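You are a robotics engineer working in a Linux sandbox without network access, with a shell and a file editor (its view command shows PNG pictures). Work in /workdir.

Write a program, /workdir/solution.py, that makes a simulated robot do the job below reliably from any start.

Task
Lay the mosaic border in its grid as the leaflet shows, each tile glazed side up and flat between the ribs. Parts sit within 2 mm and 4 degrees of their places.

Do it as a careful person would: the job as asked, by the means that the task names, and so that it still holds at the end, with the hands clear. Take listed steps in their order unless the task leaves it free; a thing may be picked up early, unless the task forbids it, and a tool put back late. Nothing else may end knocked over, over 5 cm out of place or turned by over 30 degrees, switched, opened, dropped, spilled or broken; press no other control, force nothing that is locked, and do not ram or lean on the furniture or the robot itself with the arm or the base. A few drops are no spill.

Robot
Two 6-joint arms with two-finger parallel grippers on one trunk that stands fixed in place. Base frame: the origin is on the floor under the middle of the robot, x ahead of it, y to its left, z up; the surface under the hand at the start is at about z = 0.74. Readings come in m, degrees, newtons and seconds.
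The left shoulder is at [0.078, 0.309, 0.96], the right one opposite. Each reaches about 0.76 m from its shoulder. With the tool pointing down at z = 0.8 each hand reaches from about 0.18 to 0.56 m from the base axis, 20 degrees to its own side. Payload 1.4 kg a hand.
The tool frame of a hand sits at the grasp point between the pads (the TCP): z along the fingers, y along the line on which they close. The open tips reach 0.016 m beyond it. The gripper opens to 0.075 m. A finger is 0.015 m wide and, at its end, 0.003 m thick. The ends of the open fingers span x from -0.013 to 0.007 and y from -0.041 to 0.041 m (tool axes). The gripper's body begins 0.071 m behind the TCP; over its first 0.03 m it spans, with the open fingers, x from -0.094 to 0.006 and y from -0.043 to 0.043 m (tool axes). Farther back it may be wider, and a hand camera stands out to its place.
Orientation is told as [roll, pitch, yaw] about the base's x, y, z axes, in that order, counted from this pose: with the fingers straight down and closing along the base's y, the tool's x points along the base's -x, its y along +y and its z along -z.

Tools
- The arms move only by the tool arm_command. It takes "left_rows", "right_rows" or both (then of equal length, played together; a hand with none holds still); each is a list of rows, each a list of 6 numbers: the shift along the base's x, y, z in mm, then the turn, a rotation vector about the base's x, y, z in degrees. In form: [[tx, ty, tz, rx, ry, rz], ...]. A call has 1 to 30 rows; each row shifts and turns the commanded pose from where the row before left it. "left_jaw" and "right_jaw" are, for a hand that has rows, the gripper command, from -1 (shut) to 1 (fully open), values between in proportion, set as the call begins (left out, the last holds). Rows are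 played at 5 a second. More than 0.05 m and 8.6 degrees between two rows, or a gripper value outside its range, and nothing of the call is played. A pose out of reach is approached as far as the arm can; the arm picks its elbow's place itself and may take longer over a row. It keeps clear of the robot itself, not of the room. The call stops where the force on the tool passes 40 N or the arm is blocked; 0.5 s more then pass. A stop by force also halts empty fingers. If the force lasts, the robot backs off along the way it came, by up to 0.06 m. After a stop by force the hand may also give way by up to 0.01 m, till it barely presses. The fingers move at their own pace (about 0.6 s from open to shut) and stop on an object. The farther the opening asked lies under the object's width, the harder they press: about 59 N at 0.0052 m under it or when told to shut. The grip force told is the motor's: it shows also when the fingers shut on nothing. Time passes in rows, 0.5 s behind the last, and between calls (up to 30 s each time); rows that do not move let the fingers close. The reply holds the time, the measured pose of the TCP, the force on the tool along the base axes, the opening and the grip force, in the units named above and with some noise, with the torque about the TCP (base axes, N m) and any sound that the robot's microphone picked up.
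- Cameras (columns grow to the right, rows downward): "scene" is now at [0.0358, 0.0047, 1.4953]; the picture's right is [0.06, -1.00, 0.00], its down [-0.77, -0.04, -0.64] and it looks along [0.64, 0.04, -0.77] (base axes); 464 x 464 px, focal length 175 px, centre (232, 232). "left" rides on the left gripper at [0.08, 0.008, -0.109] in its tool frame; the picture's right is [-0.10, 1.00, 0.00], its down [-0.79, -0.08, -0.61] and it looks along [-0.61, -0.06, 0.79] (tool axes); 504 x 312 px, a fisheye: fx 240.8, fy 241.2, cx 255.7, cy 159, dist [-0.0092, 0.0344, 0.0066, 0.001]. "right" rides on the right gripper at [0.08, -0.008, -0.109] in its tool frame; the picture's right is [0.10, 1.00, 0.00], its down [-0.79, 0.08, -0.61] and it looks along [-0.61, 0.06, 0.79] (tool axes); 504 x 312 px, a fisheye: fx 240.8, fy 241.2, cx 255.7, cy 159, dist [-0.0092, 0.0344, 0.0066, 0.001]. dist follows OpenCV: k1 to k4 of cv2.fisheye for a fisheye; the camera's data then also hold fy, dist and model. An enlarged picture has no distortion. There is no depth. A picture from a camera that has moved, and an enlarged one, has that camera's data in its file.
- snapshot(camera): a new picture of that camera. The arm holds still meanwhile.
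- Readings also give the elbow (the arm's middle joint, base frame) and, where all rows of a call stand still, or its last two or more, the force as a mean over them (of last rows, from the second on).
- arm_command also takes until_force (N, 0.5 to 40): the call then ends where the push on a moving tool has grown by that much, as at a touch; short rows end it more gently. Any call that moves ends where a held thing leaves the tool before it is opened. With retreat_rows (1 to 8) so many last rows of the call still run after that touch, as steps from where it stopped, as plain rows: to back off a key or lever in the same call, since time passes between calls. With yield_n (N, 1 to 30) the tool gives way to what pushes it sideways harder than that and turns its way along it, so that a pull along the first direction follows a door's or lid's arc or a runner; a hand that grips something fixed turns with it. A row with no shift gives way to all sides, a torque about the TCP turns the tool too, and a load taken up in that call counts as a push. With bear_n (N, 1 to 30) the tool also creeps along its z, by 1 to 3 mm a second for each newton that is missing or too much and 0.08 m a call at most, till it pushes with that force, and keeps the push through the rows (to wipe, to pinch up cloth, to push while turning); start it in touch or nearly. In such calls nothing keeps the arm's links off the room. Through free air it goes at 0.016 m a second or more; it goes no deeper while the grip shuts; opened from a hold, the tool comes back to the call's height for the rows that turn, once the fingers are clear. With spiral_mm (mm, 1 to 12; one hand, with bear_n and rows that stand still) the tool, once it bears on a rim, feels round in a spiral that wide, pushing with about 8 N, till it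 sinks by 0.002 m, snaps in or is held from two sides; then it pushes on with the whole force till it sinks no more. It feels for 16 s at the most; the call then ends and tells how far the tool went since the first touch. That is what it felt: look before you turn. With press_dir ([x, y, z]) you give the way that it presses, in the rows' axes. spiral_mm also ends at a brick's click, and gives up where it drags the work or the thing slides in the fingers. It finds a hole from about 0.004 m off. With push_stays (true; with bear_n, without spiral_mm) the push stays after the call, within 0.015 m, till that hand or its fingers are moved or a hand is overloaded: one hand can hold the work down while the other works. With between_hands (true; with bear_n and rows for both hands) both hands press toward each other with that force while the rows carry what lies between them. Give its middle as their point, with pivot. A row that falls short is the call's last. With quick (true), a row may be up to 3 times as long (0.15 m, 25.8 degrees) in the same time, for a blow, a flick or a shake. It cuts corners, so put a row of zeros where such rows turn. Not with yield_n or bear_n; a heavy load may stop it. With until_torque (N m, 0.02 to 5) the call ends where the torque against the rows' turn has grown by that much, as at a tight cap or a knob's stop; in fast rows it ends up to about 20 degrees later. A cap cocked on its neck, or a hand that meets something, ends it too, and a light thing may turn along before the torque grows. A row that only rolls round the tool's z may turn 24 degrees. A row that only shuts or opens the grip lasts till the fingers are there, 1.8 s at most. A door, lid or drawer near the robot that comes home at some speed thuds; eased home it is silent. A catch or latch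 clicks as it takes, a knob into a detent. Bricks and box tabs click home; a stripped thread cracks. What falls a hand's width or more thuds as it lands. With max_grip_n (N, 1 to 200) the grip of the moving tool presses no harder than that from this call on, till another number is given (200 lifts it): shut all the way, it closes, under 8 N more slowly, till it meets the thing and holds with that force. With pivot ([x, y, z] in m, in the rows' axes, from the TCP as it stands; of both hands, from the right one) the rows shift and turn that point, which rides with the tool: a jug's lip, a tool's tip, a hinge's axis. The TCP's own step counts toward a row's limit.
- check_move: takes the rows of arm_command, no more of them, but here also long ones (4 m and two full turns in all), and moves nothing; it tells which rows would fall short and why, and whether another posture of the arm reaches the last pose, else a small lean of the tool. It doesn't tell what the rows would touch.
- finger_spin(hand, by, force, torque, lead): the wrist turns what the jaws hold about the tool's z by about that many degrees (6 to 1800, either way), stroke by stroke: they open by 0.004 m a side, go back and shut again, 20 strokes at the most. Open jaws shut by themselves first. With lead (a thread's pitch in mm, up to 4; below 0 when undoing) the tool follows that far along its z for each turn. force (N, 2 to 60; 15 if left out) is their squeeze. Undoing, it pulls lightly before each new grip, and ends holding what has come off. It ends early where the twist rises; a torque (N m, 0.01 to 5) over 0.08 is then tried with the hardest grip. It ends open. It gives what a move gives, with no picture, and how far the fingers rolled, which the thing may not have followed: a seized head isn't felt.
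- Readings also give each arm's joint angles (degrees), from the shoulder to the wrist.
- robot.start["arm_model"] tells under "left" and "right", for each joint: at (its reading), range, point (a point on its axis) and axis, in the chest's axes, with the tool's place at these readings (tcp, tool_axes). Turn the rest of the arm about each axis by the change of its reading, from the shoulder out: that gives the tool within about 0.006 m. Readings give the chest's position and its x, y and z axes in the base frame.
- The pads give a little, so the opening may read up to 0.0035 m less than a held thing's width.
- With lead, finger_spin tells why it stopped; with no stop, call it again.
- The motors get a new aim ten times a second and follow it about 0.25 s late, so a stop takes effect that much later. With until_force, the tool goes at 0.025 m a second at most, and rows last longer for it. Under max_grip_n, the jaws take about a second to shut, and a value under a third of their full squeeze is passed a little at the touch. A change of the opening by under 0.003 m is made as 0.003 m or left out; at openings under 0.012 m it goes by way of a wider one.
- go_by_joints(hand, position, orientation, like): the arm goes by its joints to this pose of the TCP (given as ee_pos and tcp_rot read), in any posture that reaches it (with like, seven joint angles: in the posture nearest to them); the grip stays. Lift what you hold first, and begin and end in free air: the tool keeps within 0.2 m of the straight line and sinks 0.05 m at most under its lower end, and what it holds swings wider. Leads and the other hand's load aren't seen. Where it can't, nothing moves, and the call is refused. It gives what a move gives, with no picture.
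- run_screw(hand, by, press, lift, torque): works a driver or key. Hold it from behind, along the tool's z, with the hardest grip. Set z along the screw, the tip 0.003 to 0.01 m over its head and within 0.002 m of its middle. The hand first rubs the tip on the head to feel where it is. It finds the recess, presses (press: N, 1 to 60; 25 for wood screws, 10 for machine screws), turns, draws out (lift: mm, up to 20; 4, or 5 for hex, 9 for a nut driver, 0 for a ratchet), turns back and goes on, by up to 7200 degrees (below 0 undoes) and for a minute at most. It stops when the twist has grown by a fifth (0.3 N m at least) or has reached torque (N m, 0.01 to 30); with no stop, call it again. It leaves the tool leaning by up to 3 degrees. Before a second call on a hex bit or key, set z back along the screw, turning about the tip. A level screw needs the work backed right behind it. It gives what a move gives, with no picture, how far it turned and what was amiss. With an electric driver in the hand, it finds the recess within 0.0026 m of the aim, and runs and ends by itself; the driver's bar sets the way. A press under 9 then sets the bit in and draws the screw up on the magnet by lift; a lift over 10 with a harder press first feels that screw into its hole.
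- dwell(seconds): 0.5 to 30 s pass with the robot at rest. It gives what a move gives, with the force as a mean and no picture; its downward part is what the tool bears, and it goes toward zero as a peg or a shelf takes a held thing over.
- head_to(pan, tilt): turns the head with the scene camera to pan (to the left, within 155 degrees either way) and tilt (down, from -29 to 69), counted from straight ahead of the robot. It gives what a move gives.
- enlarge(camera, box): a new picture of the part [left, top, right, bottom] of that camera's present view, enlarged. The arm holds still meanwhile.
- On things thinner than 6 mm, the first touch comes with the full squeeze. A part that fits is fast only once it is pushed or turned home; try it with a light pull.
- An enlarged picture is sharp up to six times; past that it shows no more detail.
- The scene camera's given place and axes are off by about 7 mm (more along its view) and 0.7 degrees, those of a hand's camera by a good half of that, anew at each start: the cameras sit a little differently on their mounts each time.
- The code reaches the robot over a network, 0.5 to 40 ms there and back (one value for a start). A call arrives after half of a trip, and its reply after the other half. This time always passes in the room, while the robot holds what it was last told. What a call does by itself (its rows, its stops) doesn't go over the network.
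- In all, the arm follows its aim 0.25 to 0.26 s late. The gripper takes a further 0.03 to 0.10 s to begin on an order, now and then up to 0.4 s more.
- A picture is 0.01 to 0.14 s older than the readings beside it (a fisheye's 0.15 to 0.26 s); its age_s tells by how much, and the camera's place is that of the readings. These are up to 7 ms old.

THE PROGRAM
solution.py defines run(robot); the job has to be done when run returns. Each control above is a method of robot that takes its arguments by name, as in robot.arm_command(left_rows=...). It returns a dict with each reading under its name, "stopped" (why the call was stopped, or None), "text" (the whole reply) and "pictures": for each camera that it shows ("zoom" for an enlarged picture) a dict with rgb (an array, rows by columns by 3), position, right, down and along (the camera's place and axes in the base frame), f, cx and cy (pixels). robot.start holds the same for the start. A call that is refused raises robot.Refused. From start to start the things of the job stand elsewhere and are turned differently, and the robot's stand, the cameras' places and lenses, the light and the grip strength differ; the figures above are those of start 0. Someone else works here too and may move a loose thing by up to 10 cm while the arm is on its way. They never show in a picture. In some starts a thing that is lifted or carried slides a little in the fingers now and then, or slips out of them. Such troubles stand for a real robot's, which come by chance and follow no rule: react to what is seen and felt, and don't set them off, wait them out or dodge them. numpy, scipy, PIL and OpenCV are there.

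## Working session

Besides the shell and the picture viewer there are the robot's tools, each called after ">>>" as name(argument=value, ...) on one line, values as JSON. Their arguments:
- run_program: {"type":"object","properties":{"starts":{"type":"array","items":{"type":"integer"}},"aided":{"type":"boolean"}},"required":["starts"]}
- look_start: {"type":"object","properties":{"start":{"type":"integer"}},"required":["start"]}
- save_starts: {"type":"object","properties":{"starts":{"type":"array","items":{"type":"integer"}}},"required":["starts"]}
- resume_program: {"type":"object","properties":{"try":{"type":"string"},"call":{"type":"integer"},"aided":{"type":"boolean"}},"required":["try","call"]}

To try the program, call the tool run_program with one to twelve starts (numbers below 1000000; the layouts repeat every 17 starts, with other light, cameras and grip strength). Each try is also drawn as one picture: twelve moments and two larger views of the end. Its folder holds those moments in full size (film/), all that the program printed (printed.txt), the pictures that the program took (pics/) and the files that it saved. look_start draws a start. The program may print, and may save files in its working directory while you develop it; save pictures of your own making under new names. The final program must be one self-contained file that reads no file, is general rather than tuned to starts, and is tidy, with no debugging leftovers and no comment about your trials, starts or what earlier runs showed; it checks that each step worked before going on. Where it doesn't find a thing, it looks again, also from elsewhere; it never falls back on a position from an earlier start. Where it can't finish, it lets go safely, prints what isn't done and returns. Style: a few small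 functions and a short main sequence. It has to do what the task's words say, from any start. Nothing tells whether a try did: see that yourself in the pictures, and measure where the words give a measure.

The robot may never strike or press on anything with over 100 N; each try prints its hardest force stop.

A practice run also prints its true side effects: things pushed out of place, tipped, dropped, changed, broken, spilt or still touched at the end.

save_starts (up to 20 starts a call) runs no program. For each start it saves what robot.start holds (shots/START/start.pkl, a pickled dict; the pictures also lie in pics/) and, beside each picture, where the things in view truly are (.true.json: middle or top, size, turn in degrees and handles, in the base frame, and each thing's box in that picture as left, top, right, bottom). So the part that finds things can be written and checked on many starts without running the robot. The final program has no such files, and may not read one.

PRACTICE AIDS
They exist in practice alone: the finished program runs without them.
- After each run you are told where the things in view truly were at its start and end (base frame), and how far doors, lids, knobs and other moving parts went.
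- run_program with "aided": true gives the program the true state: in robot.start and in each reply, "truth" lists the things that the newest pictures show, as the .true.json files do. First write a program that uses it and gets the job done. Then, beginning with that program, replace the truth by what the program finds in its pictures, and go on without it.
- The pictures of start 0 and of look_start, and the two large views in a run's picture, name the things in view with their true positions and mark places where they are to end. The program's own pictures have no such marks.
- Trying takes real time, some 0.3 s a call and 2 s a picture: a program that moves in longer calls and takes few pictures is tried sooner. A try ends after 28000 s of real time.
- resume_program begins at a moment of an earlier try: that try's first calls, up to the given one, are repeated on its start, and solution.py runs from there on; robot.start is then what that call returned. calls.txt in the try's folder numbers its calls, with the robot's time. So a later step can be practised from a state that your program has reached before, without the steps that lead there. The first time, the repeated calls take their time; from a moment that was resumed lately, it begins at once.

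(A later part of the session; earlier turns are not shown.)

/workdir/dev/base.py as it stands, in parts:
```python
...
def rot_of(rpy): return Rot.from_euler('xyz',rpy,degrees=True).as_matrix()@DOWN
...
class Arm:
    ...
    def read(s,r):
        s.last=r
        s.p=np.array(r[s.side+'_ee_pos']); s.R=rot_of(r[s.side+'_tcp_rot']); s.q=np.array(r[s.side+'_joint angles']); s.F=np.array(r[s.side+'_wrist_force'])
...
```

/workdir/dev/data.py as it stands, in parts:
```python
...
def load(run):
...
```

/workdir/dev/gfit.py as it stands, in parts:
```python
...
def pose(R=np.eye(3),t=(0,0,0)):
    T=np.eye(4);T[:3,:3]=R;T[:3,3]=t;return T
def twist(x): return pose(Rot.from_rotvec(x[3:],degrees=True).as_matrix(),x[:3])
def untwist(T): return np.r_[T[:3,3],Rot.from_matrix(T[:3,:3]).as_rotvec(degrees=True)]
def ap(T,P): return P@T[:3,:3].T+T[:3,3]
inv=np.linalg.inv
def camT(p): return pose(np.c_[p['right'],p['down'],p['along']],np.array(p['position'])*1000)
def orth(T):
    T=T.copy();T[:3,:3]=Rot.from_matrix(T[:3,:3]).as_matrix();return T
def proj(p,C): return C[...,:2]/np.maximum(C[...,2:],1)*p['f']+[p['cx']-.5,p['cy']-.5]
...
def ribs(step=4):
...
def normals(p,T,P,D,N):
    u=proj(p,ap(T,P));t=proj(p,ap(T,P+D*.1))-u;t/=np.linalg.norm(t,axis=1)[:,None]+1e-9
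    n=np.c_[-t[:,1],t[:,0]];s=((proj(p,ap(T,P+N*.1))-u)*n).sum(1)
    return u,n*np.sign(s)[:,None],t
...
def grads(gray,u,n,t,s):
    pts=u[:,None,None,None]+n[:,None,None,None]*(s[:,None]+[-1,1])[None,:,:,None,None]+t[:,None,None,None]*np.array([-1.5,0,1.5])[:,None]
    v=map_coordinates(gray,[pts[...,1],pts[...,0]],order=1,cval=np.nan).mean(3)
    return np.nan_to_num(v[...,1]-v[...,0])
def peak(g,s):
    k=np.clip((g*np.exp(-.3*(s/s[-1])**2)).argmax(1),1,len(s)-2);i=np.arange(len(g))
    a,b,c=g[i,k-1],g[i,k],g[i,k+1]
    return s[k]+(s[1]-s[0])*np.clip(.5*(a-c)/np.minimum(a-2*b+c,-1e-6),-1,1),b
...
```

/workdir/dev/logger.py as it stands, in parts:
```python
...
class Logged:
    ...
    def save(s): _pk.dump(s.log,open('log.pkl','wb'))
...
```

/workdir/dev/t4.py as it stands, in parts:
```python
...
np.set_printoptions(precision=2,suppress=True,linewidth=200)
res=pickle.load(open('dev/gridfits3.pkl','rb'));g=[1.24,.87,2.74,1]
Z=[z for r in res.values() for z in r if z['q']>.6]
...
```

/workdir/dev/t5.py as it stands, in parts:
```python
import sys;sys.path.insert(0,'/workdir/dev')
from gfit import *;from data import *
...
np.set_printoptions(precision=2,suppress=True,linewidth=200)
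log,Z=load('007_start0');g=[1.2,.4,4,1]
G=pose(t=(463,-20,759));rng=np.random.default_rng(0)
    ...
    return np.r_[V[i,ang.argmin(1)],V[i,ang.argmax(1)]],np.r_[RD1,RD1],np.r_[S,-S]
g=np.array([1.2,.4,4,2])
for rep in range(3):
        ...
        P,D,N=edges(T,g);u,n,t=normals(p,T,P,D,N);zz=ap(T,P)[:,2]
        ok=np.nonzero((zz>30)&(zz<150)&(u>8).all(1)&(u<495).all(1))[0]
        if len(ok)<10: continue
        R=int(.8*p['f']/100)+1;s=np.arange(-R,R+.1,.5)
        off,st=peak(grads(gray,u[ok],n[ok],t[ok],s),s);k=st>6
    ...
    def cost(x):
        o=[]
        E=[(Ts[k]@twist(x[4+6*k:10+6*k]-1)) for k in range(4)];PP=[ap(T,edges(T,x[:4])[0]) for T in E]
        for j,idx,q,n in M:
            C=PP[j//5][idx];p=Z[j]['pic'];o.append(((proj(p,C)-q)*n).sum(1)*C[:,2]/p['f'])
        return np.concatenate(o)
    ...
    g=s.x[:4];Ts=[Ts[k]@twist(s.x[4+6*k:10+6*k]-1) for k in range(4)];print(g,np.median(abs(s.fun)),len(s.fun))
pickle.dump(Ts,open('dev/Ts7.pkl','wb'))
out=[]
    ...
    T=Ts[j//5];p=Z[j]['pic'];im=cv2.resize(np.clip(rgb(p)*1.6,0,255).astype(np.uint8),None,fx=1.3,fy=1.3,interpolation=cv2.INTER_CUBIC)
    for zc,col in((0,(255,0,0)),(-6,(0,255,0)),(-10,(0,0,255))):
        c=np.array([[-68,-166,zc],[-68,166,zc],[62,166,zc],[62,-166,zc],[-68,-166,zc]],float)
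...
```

View /workdir/pics/m.png

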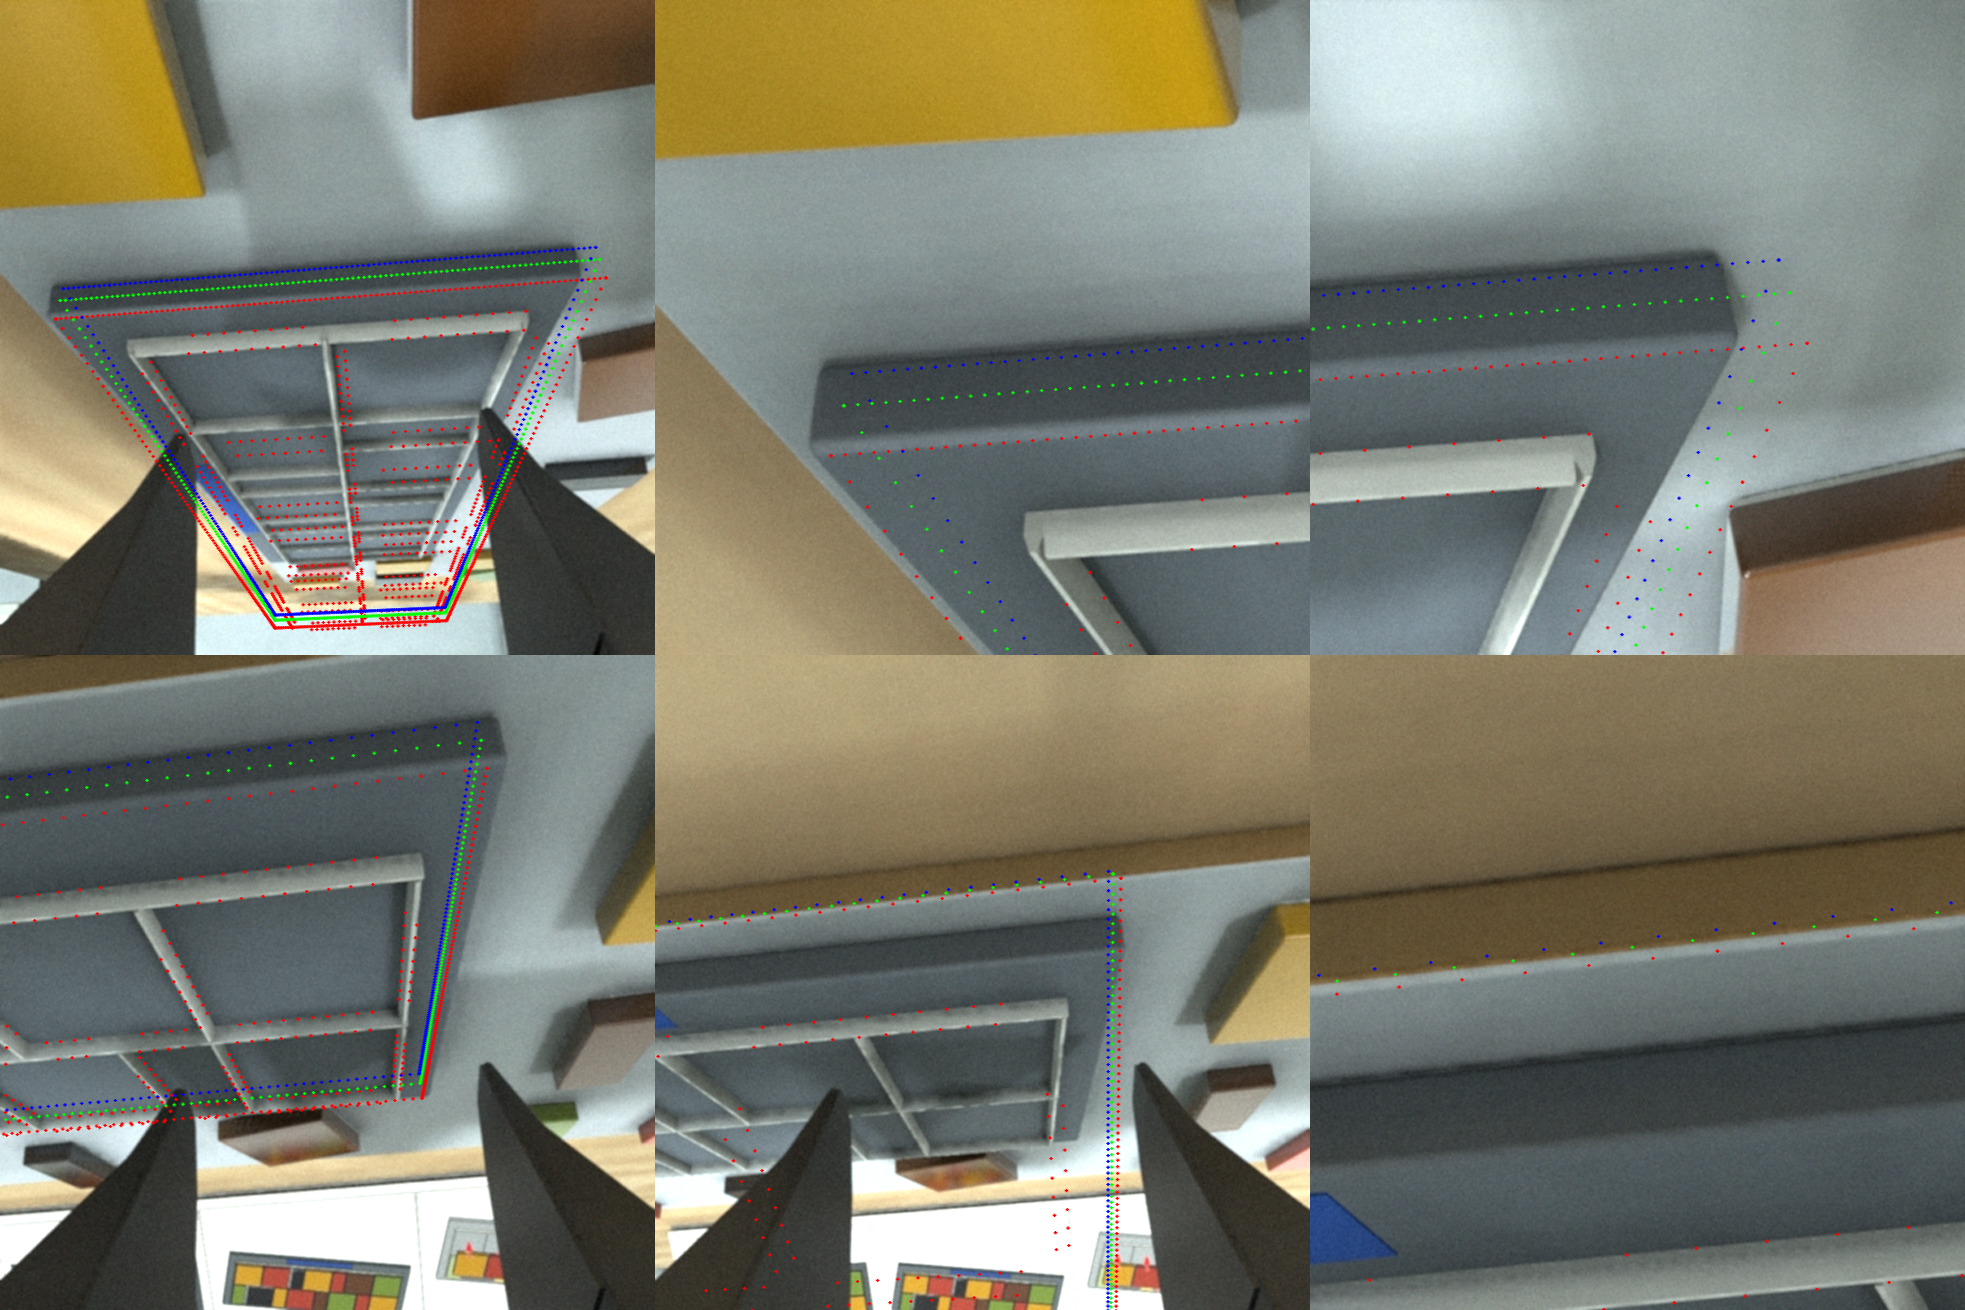

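```bash
cd /workdir; python3 - <<'E'
s=open('dev/t5.py').read()
s=s.replace("(zz<150)","(zz<300)").replace(".sum(1)*C[:,2]/p['f'])",".sum(1)*100/p['f'])").replace("k=st>6","k=st>4").replace("R=int(.8*p","R=int(.6*p").replace("g=[1.2,.4,4,1]","g=[1.1,.4,4.5,1]").replace("g=np.array([1.2,.4,4,2])","g=np.array([1.1,.4,4.5,2.5])")
s=s.replace("((0,(255,0,0)),(-6,(0,255,0)),(-10,(0,0,255)))","((0,(255,0,0)),(-10,(0,0,255)))")
open('dev/t5.py','w').write(s)
E
python3 dev/t5.py
```

```text
494 [-2.22 -0.22 -6.89  1.29  0.28 -1.48]
493 [-2.06 -1.12 -7.11  1.37  0.36 -1.31]
179 [ 3.69 -1.31 -0.66  1.14  0.82  0.36]
198 [ 4.87 -0.21 -0.63  1.57  0.27  0.34]
[0.99 0.56 4.6  3.31] 0.06096200742537922 7170
[0.98 0.56 4.61 3.42] 0.06071589295709589 7140
[0.98 0.56 4.61 3.43] 0.06025791485477319 7143
```

View /workdir/pics/m.png

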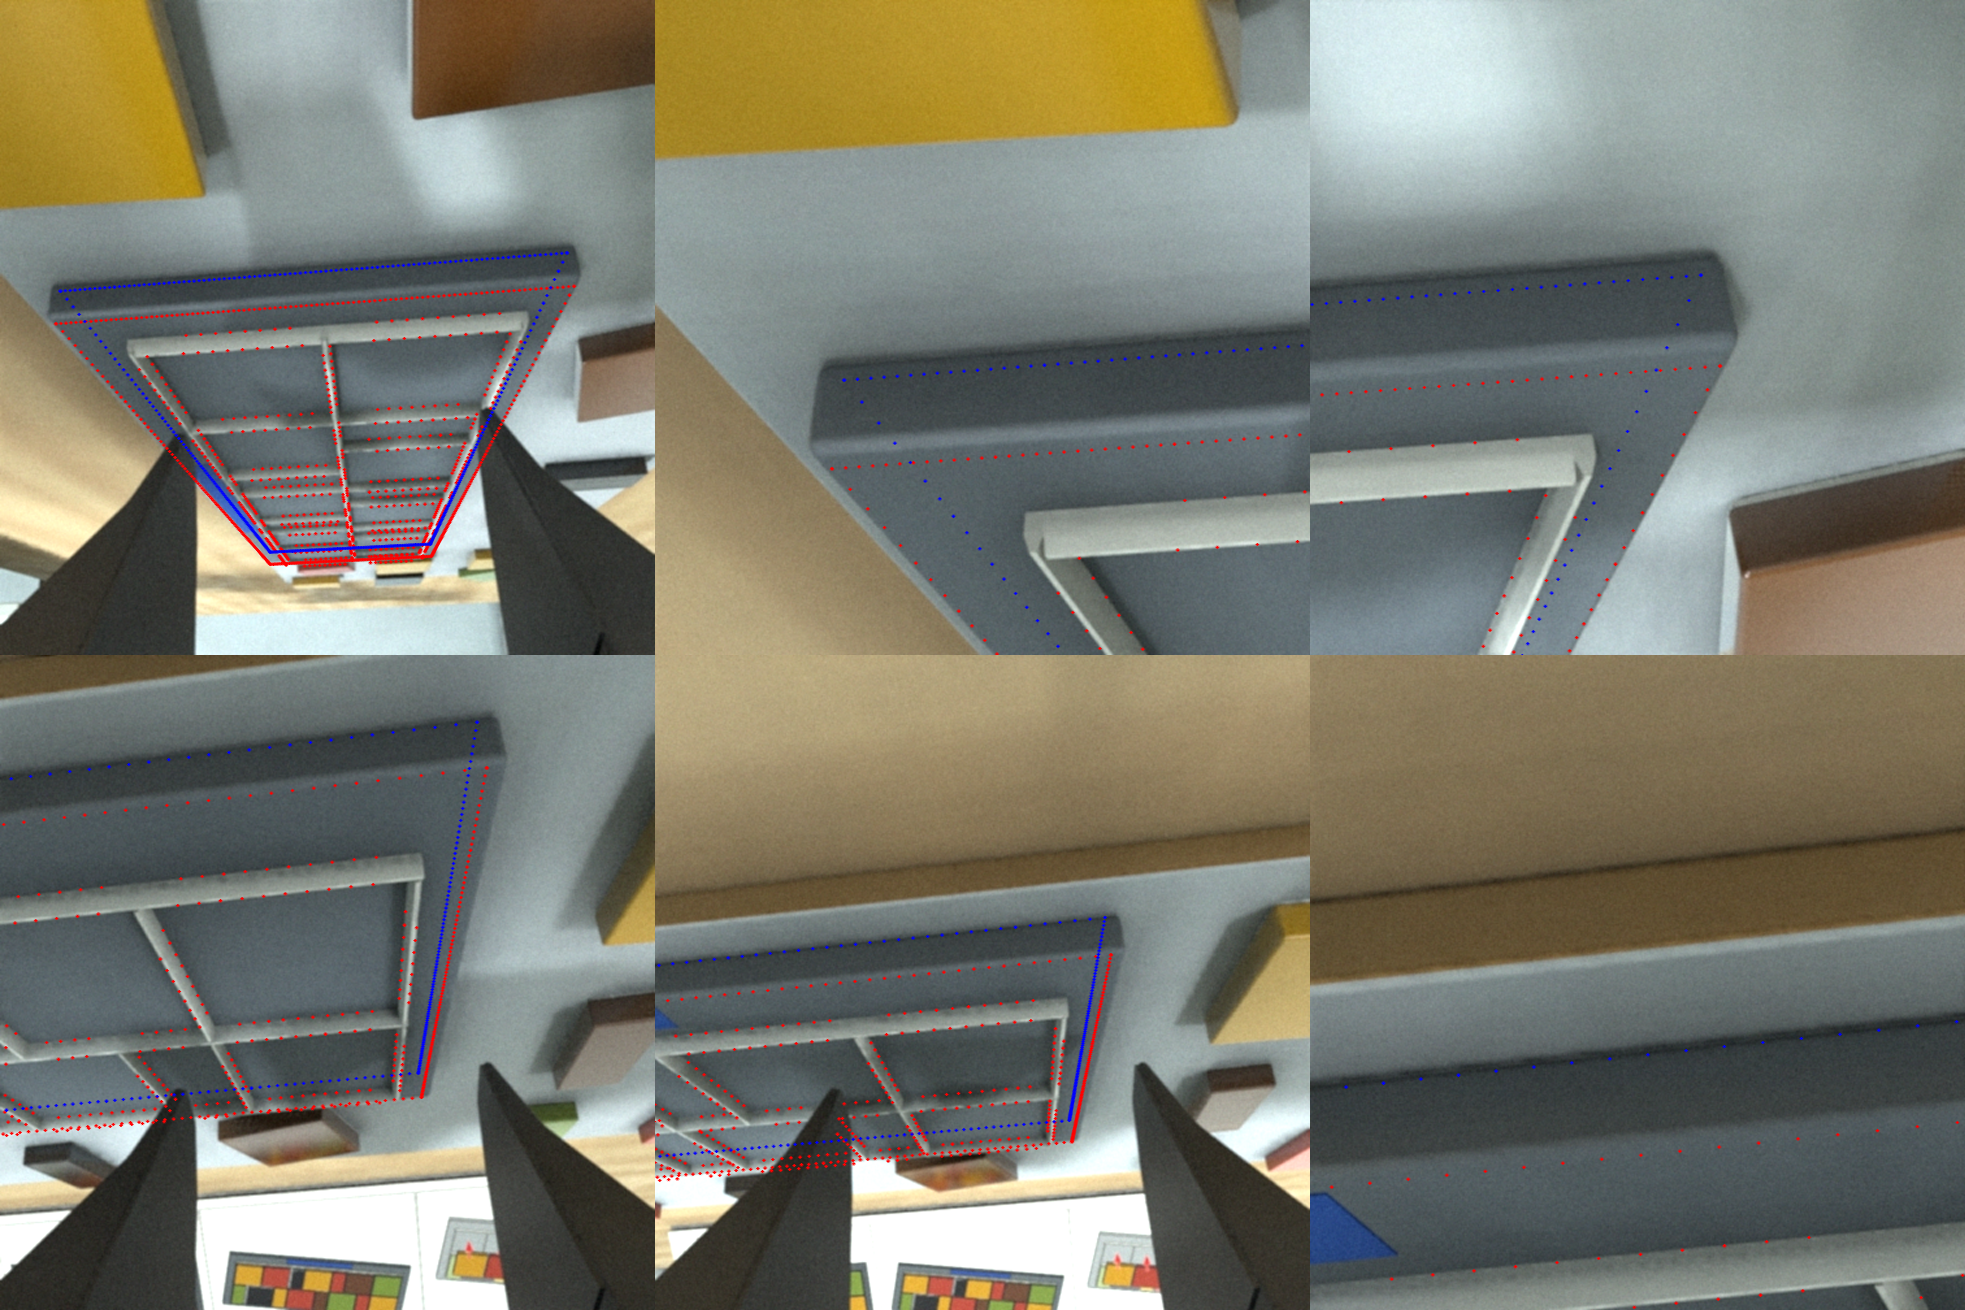

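```bash
cd /workdir; cat > dev/t6.py <<'E'
import sys;sys.path.insert(0,'/workdir/dev')
from gfit import *;from data import *
from scipy.optimize import least_squares
np.set_printoptions(precision=2,suppress=True,linewidth=200)
log,Z7=load('007_start0');Ts=pickle.load(open('dev/Ts7.pkl','rb'))
res=pickle.load(open('dev/gridfits3.pkl','rb'))
views=[(z['pic'],j//5) for j,z in enumerate(Z7)]
Ts=[T@pose(t=(0,0,1.2)) for T in Ts]
for r in res.values():
    for z in r[0:23:2]+r[31:54:2]:
        if z['q']>.7: views.append((z['pic'],len(Ts)));Ts.append(z['T']@pose(t=(0,0,-.3)))
RP1,RD1=ribs(3)
names='wb wt h hs z0 xf xb yl yr zb zs sx0 sx1 sy'.split()
def edges(T,g):
    wb,wt,h,hs,z0,xf,xb,yl,yr,zb,zs,sx0,sx1,sy=g
    prof=np.array([[-wb,0],[-wb,hs],[-wt,h],[wt,h],[wb,hs],[wb,0]])
    S=np.cross(RD1,[0,0,1]);eye=inv(T)[:3,3]
    V=RP1[:,None]+S[:,None]*prof[None,:,:1]+np.array([0,0,1])*prof[None,:,1:]
    outer=((abs(V[...,0])>52.5)|(abs(V[...,1])>156.5))&(V[...,2]==0);V[...,2]+=outer*z0
    d=V-eye;ang=np.arctan2((d*S[:,None]).sum(2),-d[...,2]);i=np.arange(len(RP1))
    P=[V[i,ang.argmin(1)],V[i,ang.argmax(1)]];D=[RD1,RD1];N=[S,-S]
    for a,b,n in(((xf,-150),(xf,150),(-1,0)),((xb,-150),(xb,150),(1,0)),((-60,yl),(55,yl),(0,1)),((-60,yr),(55,yr),(0,-1))):
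        a=np.array(a+(0,));b=np.array(b+(0,));n=np.array(n+(0,))
        Q=np.linspace(a,b,40);Q[:,2]=zb if (eye-a)@n>0 else z0
        P.append(Q);D.append(np.tile((b-a)/np.linalg.norm(b-a),(40,1)));N.append(np.tile(n,(40,1)))
    return np.concatenate(P),np.concatenate(D),np.concatenate(N)
g=np.array([1.05,.4,3.4,1.8,-1.2,-69,62,169,-169,-11,0,0,0,0]);NG=10
grays=[cv2.GaussianBlur(rgb(p).astype(np.float32).mean(2),(0,0),.8) for p,_ in views]
for rep in range(5):
    M=[]
    for (p,k),gray in zip(views,grays):
        T=Ts[k]
        P,D,N=edges(T,g);u,n,t=normals(p,T,P,D,N);zz=ap(T,P)[:,2]
        ok=np.nonzero((zz>30)&(zz<(450 if p['f']<600 and inv(T)[2,3]>250 else 280))&(u>8).all(1)&(u<495).all(1))[0]
        if len(ok)<10: continue
        R=int((.8 if rep<2 else .4)*p['f']/120)+1;s=np.arange(-R,R+.1,.5)
        off,st=peak(grads(gray,u[ok],n[ok],t[ok],s),s);kk=st>4
        M.append((p,k,ok[kk],(u[ok]+n[ok]*off[:,None])[kk],n[ok][kk]))
    for it in range(3):
        n_=NG+6*len(Ts);H=np.eye(n_)*1e-2;b=np.zeros(n_);allr=[]
        for p,k,idx,q,n in M:
            f=lambda T,g:((proj(p,ap(T,edges(Ts[k],g)[0][idx]))-q)*n).sum(1)
            r=f(Ts[k],g);J=[(f(Ts[k],g+np.eye(len(g))[i]*.01)-r)*100 for i in range(NG)]+[(f(Ts[k]@twist(np.eye(6)[i]*.01),g)-r)*100 for i in range(6)]
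            J=np.array(J).T;w=1/(1+(r/.5)**2)**2;ii=np.r_[:NG,NG+6*k:NG+6*k+6]
            H[np.ix_(ii,ii)]+=J.T@(J*w[:,None]);b[ii]+=J.T@(w*r);allr.append(r)
        x=-np.linalg.solve(H,b);g[:NG]+=x[:NG];Ts=[T@twist(x[NG+6*k:NG+6*k+6]) for k,T in enumerate(Ts)]
    r=np.concatenate(allr);print(dict(zip(names,g.round(2).tolist())),np.median(abs(r)),len(r))
print('pitch',52*332/(g[7]-g[8]),52*130/(g[6]-g[5]))
out=[]
for j in(0,3,10,15,20,33):
    p,k=views[j];T=Ts[k];im=cv2.resize(np.clip(rgb(p)*1.5,0,255).astype(np.uint8),None,fx=1.3,fy=1.3,interpolation=cv2.INTER_CUBIC)
    for u in proj(p,ap(T,edges(T,g)[0])):
        if (abs(u)<2000).all(): cv2.circle(im,tuple(int(x) for x in((u+.5)*1.3-.5)*8),6,(255,0,0),-1,cv2.LINE_AA,3)
    out.append(im)
Image.fromarray(np.vstack([np.hstack(out[:3]),np.hstack(out[3:])])).save('pics/m.png')
E
python3 dev/t6.py
```

```text
{'wb': 0.95, 'wt': 0.65, 'h': 3.51, 'hs': 2.42, 'z0': -0.97, 'xf': -68.99, 'xb': 62.0, 'yl': 168.98, 'yr': -168.95, 'zb': -10.9, 'zs': 0.0, 'sx0': 0.0, 'sx1': 0.0, 'sy': 0.0} 0.3259146083142086 24819
{'wb': 0.86, 'wt': 0.6, 'h': 4.14, 'hs': 3.32, 'z0': -0.49, 'xf': -68.96, 'xb': 62.11, 'yl': 168.93, 'yr': -168.95, 'zb': -10.34, 'zs': 0.0, 'sx0': 0.0, 'sx1': 0.0, 'sy': 0.0} 0.26614017325968403 24825
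{'wb': 0.82, 'wt': 0.56, 'h': 4.59, 'hs': 3.8, 'z0': -0.12, 'xf': -68.93, 'xb': 62.2, 'yl': 168.91, 'yr': -168.92, 'zb': -9.96, 'zs': 0.0, 'sx0': 0.0, 'sx1': 0.0, 'sy': 0.0} 0.20935014311315375 24703
{'wb': 0.82, 'wt': 0.54, 'h': 4.68, 'hs': 3.85, 'z0': -0.05, 'xf': -68.92, 'xb': 62.22, 'yl': 168.89, 'yr': -168.9, 'zb': -9.94, 'zs': 0.0, 'sx0': 0.0, 'sx1': 0.0, 'sy': 0.0} 0.18270948377956217 24628
{'wb': 0.82, 'wt': 0.54, 'h': 4.69, 'hs': 3.86, 'z0': -0.05, 'xf': -68.9, 'xb': 62.23, 'yl': 168.89, 'yr': -168.9, 'zb': -10.0, 'zs': 0.0, 'sx0': 0.0, 'sx1': 0.0, 'sy': 0.0} 0.17540289296835324 24608
pitch 51.10895223479921 51.55426592177709
```

View /workdir/pics/m.png

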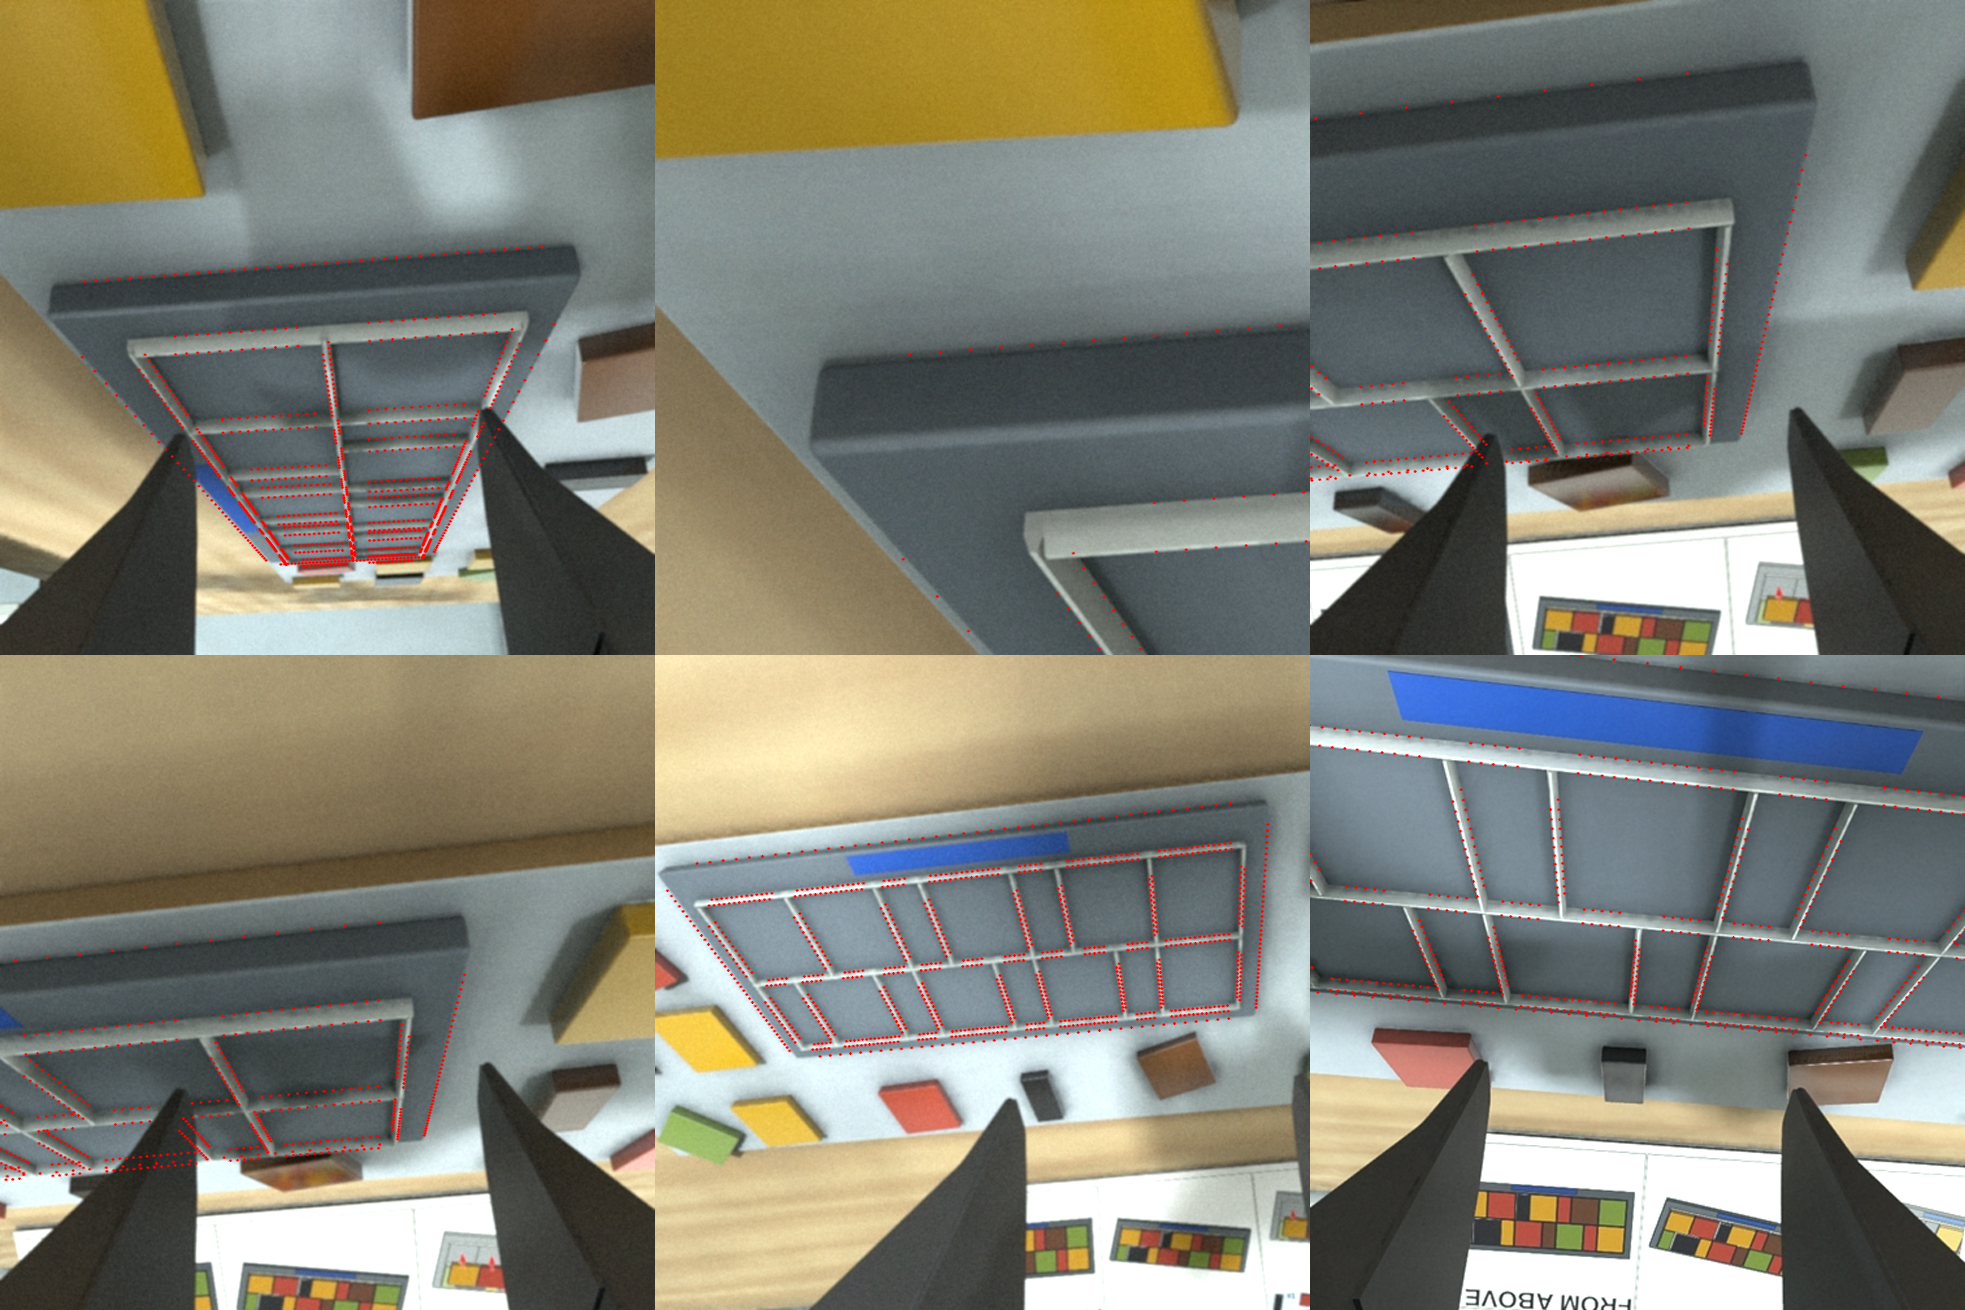

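```bash
cd /workdir; cat >> dev/t6.py <<'E'
out=[]
for run,r in res.items():
    for z in r:
        if z['q']<.6: continue
        p=z['pic'];gray=cv2.GaussianBlur(rgb(p).astype(np.float32).mean(2),(0,0),.8);T=z['T']@pose(t=(0,0,-1.5))
        for R in(4,3,2,2,2):
            P,D,N=edges(T,g);u,n,t=normals(p,T,P,D,N);zz=ap(T,P)[:,2]
            ok=np.nonzero((zz>30)&(u>8).all(1)&(u<495).all(1))[0];s=np.arange(-R,R+.1,.5)
            off,st=peak(grads(gray,u[ok],n[ok],t[ok],s),s);kk=st>4
            P=P[ok[kk]];q=(u[ok]+n[ok]*off[:,None])[kk];n=n[ok][kk];w0=np.where(P[:,2]>1,1,.3)
            for it in range(3):
                f=lambda T:((proj(p,ap(T,P))-q)*n).sum(1)
                r_=f(T);J=np.array([(f(T@twist(np.eye(6)[i]*.01))-r_)*100 for i in range(6)]).T;w=w0/(1+(r_/(R/4))**2)**2
                T=T@twist(-np.linalg.solve(J.T@(J*w[:,None])+1e-3*np.eye(6),J.T@(w*r_)))
        T=T.copy();T[:3,3]*=51/52
        out.append(dict(run=run,side=z['side'],T=T,pic=p,read=z['read']))
pickle.dump(out,open('dev/gridfits4.pkl','wb'))
E
python3 dev/t6.py | tail -1; cat > dev/t7.py <<'E'
import sys;sys.path.insert(0,'/workdir/dev')
from gfit import *;from data import *;import kin
from base import rot_of
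from scipy.optimize import least_squares
np.set_printoptions(precision=2,suppress=True,linewidth=200)
V=pickle.load(open('dev/gridfits4.pkl','rb'))
IDX=[0,1,3,4,5,6]
def axes(side,q,M):
    m=M[side];pts=np.array(m['point'])*1000+[0,0,960];ax=np.array(m['axis']);T=np.eye(4);o=[]
    for i in IDX:
        a=T[:3,:3]@ax[i]/np.linalg.norm(ax[i]);c=ap(T,pts[i]);o.append((a,c))
        R=Rot.from_rotvec(a*np.radians(q[i]-m['at'][i])).as_matrix();T=pose(R,c-R@c)@T
    return o
for run,gy in(('006_start0',-20),('006_start6',30)):
    log,_=load(run);M=log[0][2]['arm_model']
    G=pose(t=(463.5,gy,758.7))
    for side in('left','right'):
        Z=[z for z in V if z['run']==run and z['side']==side]
        for z in Z:
            z['ax']=axes(side,z['read'][side+'_joint angles'],M);z['C']=orth(camT(z['pic']));z['A']=pose(rot_of(z['read'][side+'_tcp_rot']),np.array(z['read'][side+'_ee_pos'])*1000)
            o=z['ax'];masses=[(o[2][1]*.5+o[1][1]*.5,1.0),(o[2][1]*.5+o[3][1]*.5,1.0),(o[4][1],.5),(o[4][1],.3),(ap(z['A'],np.array([-40,0,-110])),.7)]
            z['tau']=np.array([sum(np.cross(pm-c,[0,0,-9.81*m])@a for pm,m in masses[max(0,i-1):])/1000 for i,(a,c) in enumerate(o)])
        def pred(z,x,mode):
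            dq=x[:6]+(mode>0)*x[12:18]*z['tau']+(mode>1)*x[18:24]*np.tanh(z['tau']/.1);T=np.eye(4)
            for (a,c),d in zip(z['ax'],dq):
                R=Rot.from_rotvec(a*np.radians(d)).as_matrix();T=T@pose(R,c-R@c)
            return pose(t=x[24:27])@T@z['C']@twist(x[6:12])
        for mode in(0,1,2):
            def err(x): return np.array([untwist(inv(pose(t=ap(z['A'],np.zeros(3))))@pred(z,x,mode)@z['T']@inv(G)@pose(t=ap(z['A'],np.zeros(3)))) for z in Z])
            pr=np.r_[[2]*6,[3]*3,[.4]*3,[.3,.3,.3,1,1,1],[.5]*6,[2,2,2]]
            s=least_squares(lambda x:np.r_[(err(x)/[.5,.5,.5,.2,.2,.2]).ravel(),x/pr],np.zeros(27),loss='soft_l1')
            e=err(s.x);print(run,side,mode,'rms',np.sqrt((e**2).mean(0)),'\n     dq',s.x[:6],'cam',s.x[6:12],'flex',s.x[12:18],'play',s.x[18:24],s.x[24:])
        if side=='left': print(np.c_[e,[z['tau'] for z in Z]][-14:])
        print('raw',err(np.zeros(27))[1:].mean(0),err(np.zeros(27))[1:].std(0))
E
python3 dev/t7.py
```

```text
pitch 51.10895223479921 51.55426592177709
006_start0 left 0 rms [0.62 0.8  0.68 0.14 0.11 0.15] 
     dq [-0.22  0.69 -0.2   0.7   0.47  0.3 ] cam [-1.02  1.09  0.88  0.45  0.03  0.07] flex [-0.  0. -0.  0. -0. -0.] play [0. 0. 0. 0. 0. 0.] [ 1.28 -0.2   0.34]
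006_start0 left 1 rms [0.5  0.81 0.64 0.1  0.07 0.14] 
     dq [-0.22 -0.35 -0.24  0.75  0.48  0.3 ] cam [-0.99 -0.66  1.93  0.29  0.03  0.06] flex [-0.    0.05  0.01  0.65  1.14 -0.  ] play [-0.  0.  0. -0.  0.  0.] [ 2.12 -0.88 -1.19]
006_start0 left 2 rms [0.51 0.8  0.65 0.1  0.07 0.15] 
     dq [-0.23 -0.29 -0.22  0.71  0.49  0.29] cam [-0.97 -0.69  2.12  0.23  0.03  0.07] flex [-0.    0.05  0.01  0.7   0.08 -0.  ] play [ 0.   -0.02 -0.01  0.04  0.23 -0.01] [ 2.   -0.9  -1.07]
[[ 0.06 -0.9  -0.18 -0.2   0.05  0.05  0.   11.98  5.69  0.9   0.13 -0.  ]
 [ 0.69  0.79  0.56  0.05  0.03  0.3   0.    8.98  5.38  1.02  0.04  0.  ]
 [-0.12 -0.19  0.62  0.02  0.03  0.07  0.   12.21  5.75  0.94 -0.12  0.  ]
 [-0.14 -0.03  0.41 -0.09 -0.01 -0.12  0.    9.53  5.16  0.84 -0.08 -0.  ]
 [-0.05 -0.78  0.77  0.   -0.08 -0.03  0.   10.58  5.22  0.63 -0.16  0.  ]
 [ 0.04  0.52 -0.54 -0.04 -0.01  0.06  0.   10.03  5.42  0.78  0.15 -0.  ]
 [ 0.23  0.58 -0.69  0.01  0.    0.13  0.   10.07  5.43  0.79  0.14  0.  ]
 [ 0.19  0.86 -0.57 -0.04 -0.01  0.14  0.   10.06  5.43  0.79  0.15 -0.  ]
 [ 0.38  0.81 -0.26 -0.05 -0.03  0.11  0.   10.06  5.43  0.78  0.14  0.  ]
 [-0.52 -0.04 -0.16 -0.07 -0.04  0.01  0.   10.01  5.41  0.78  0.14  0.  ]
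 [-0.85 -1.25 -0.1  -0.08 -0.08 -0.13  0.   10.01  5.41  0.78  0.14  0.  ]
 [-0.94 -1.29 -0.39 -0.04 -0.04 -0.1   0.   10.02  5.41  0.78  0.15 -0.  ]
 [-0.98 -1.55 -0.68 -0.05  0.02 -0.14  0.   10.06  5.43  0.79  0.15 -0.  ]
 [ 0.21  0.63 -0.31 -0.05 -0.06  0.13  0.   10.04  5.41  0.78  0.14  0.  ]]
raw [-0.28 -3.16  5.33 -1.23 -1.02 -0.68] [1.19 0.96 0.95 0.25 0.12 0.13]
006_start0 right 0 rms [0.37 0.64 0.61 0.13 0.09 0.14] 
     dq [ 0.    0.03  0.21 -0.08  0.45  1.25] cam [ 0.33  0.07  5.21  0.42 -0.14 -0.03] flex [-0. -0. -0. -0.  0. -0.] play [-0.  0. -0.  0.  0.  0.] [ 0.49 -0.88 -0.32]
006_start0 right 1 rms [0.41 0.61 0.53 0.11 0.08 0.11] 
     dq [-0.04 -0.49 -0.3  -0.1   0.47  1.23] cam [ 0.27 -0.99  6.35  0.16 -0.13 -0.03] flex [-0.    0.03  0.13  0.28  2.15 -0.  ] play [ 0. -0.  0. -0.  0. -0.] [ 0.93 -0.15  0.24]
006_start0 right 2 rms [0.41 0.61 0.52 0.11 0.08 0.1 ] 
     dq [-0.05 -0.47 -0.33 -0.06  0.47  1.22] cam [ 0.26 -1.19  6.7   0.07 -0.14 -0.03] flex [-0.    0.03  0.14  0.35  0.23 -0.01] play [ 0.   -0.03 -0.02 -0.    0.38 -0.02] [ 0.93 -0.1   0.37]
raw [-2.54 -0.15  4.66  0.37 -0.36  1.41] [2.33 1.92 0.53 0.42 0.14 0.14]
006_start6 left 0 rms [0.81 1.09 1.27 0.23 0.15 0.16] 
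     dq [-0.27  0.37  0.69  2.84 -1.4  -4.8 ] cam [ 3.16 -1.1   3.74 -0.13  0.42  0.27] flex [ 0. -0. -0.  0.  0.  0.] play [-0.  0.  0. -0.  0.  0.] [15.23  0.78 -0.79]
006_start6 left 1 rms [0.57 1.12 1.2  0.17 0.1  0.16] 
     dq [-0.24 -1.79 -0.17  3.04 -1.28 -4.78] cam [ 3.86 -2.63  5.1  -0.06  0.35  0.21] flex [0.   0.12 0.21 0.38 0.53 0.  ] play [ 0. -0.  0. -0. -0.  0.] [16.07 -0.53 -3.9 ]
006_start6 left 2 rms [0.56 1.12 1.19 0.17 0.1  0.15] 
     dq [-0.23 -1.64 -0.2   2.99 -1.23 -4.75] cam [ 3.87 -2.99  5.59 -0.19  0.35  0.21] flex [ 0.    0.12  0.22  0.45 -0.21  0.  ] play [ 0.   -0.08 -0.01  0.11  0.26  0.01] [16.18 -0.54 -3.41]
[[ 0.3   2.05 -1.51  0.25 -0.07  0.24  0.   11.01  5.64  0.84 -0.06  0.  ]
 [ 0.16  1.05 -1.43 -0.04  0.06  0.24  0.   10.41  5.56  0.88  0.05  0.  ]
 [-0.12  0.52 -0.8  -0.04  0.02 -0.15  0.   10.28  5.3   0.53  0.02 -0.  ]
 [ 0.49  1.34 -0.08 -0.17 -0.08 -0.09  0.    9.59  5.16  0.49  0.02 -0.  ]
 [-0.23 -0.53  0.31  0.36  0.07 -0.03  0.   10.43  5.16  0.67 -0.14  0.  ]
 [-0.19 -0.71  1.02 -0.05  0.06 -0.11  0.   11.08  5.48  0.85 -0.11  0.  ]
 [ 0.55  0.38  0.69 -0.01  0.08  0.06  0.   11.13  5.49  0.86 -0.11  0.  ]
 [ 1.19  1.21  1.48 -0.07  0.05  0.17  0.   11.11  5.48  0.86 -0.11 -0.  ]
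 [ 1.    0.97  1.68 -0.07  0.04  0.13  0.   11.12  5.49  0.86 -0.11  0.  ]
 [ 0.1  -0.51  1.9  -0.1   0.   -0.06  0.   11.08  5.47  0.85 -0.11  0.  ]
 [-0.35 -0.93  1.59 -0.09  0.01 -0.08  0.   11.09  5.48  0.85 -0.11  0.  ]
 [-0.44 -0.89  1.15 -0.07  0.06 -0.08  0.   11.1   5.48  0.85 -0.12  0.  ]
 [-0.74 -0.52  0.87 -0.03  0.08 -0.06  0.   11.16  5.5   0.86 -0.11 -0.  ]
 [ 1.4   1.04  1.82 -0.09  0.02  0.17  0.   11.11  5.46  0.84 -0.11 -0.  ]]
raw [ -5.34 -13.44  12.44  -2.97  -3.25   4.34] [1.93 4.35 2.95 1.4  0.68 0.16]
006_start6 right 0 rms [0.67 0.78 0.58 0.16 0.13 0.14] 
     dq [-0.56  0.66 -0.    1.22 -0.83 -1.87] cam [-1.21  5.17 -4.51  0.32  0.1   0.05] flex [-0.  0. -0. -0.  0. -0.] play [-0. -0. -0. -0.  0.  0.] [ 4.61 -1.    0.74]
006_start6 right 1 rms [0.6  0.76 0.56 0.12 0.07 0.14] 
     dq [-0.38 -0.93  0.79  0.76 -0.79 -1.73] cam [-1.84  2.96 -2.96  0.29  0.02  0.01] flex [ 0.    0.08 -0.07  0.89  0.69 -0.  ] play [ 0.  0. -0. -0. -0. -0.] [ 6.33 -0.53  0.09]
006_start6 right 2 rms [0.6  0.74 0.56 0.11 0.08 0.14] 
     dq [-0.4  -0.88  0.75  0.78 -0.73 -1.72] cam [-1.79  2.8  -2.57  0.15  0.03  0.02] flex [-0.    0.08 -0.07  0.95 -0.25 -0.  ] play [-0.   -0.05  0.04  0.05  0.33 -0.01] [ 6.29 -0.28  0.24]
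raw [ 1.04  9.2   0.62  1.34 -2.16 -1.45] [1.38 1.27 1.45 0.43 0.33 0.18]
```

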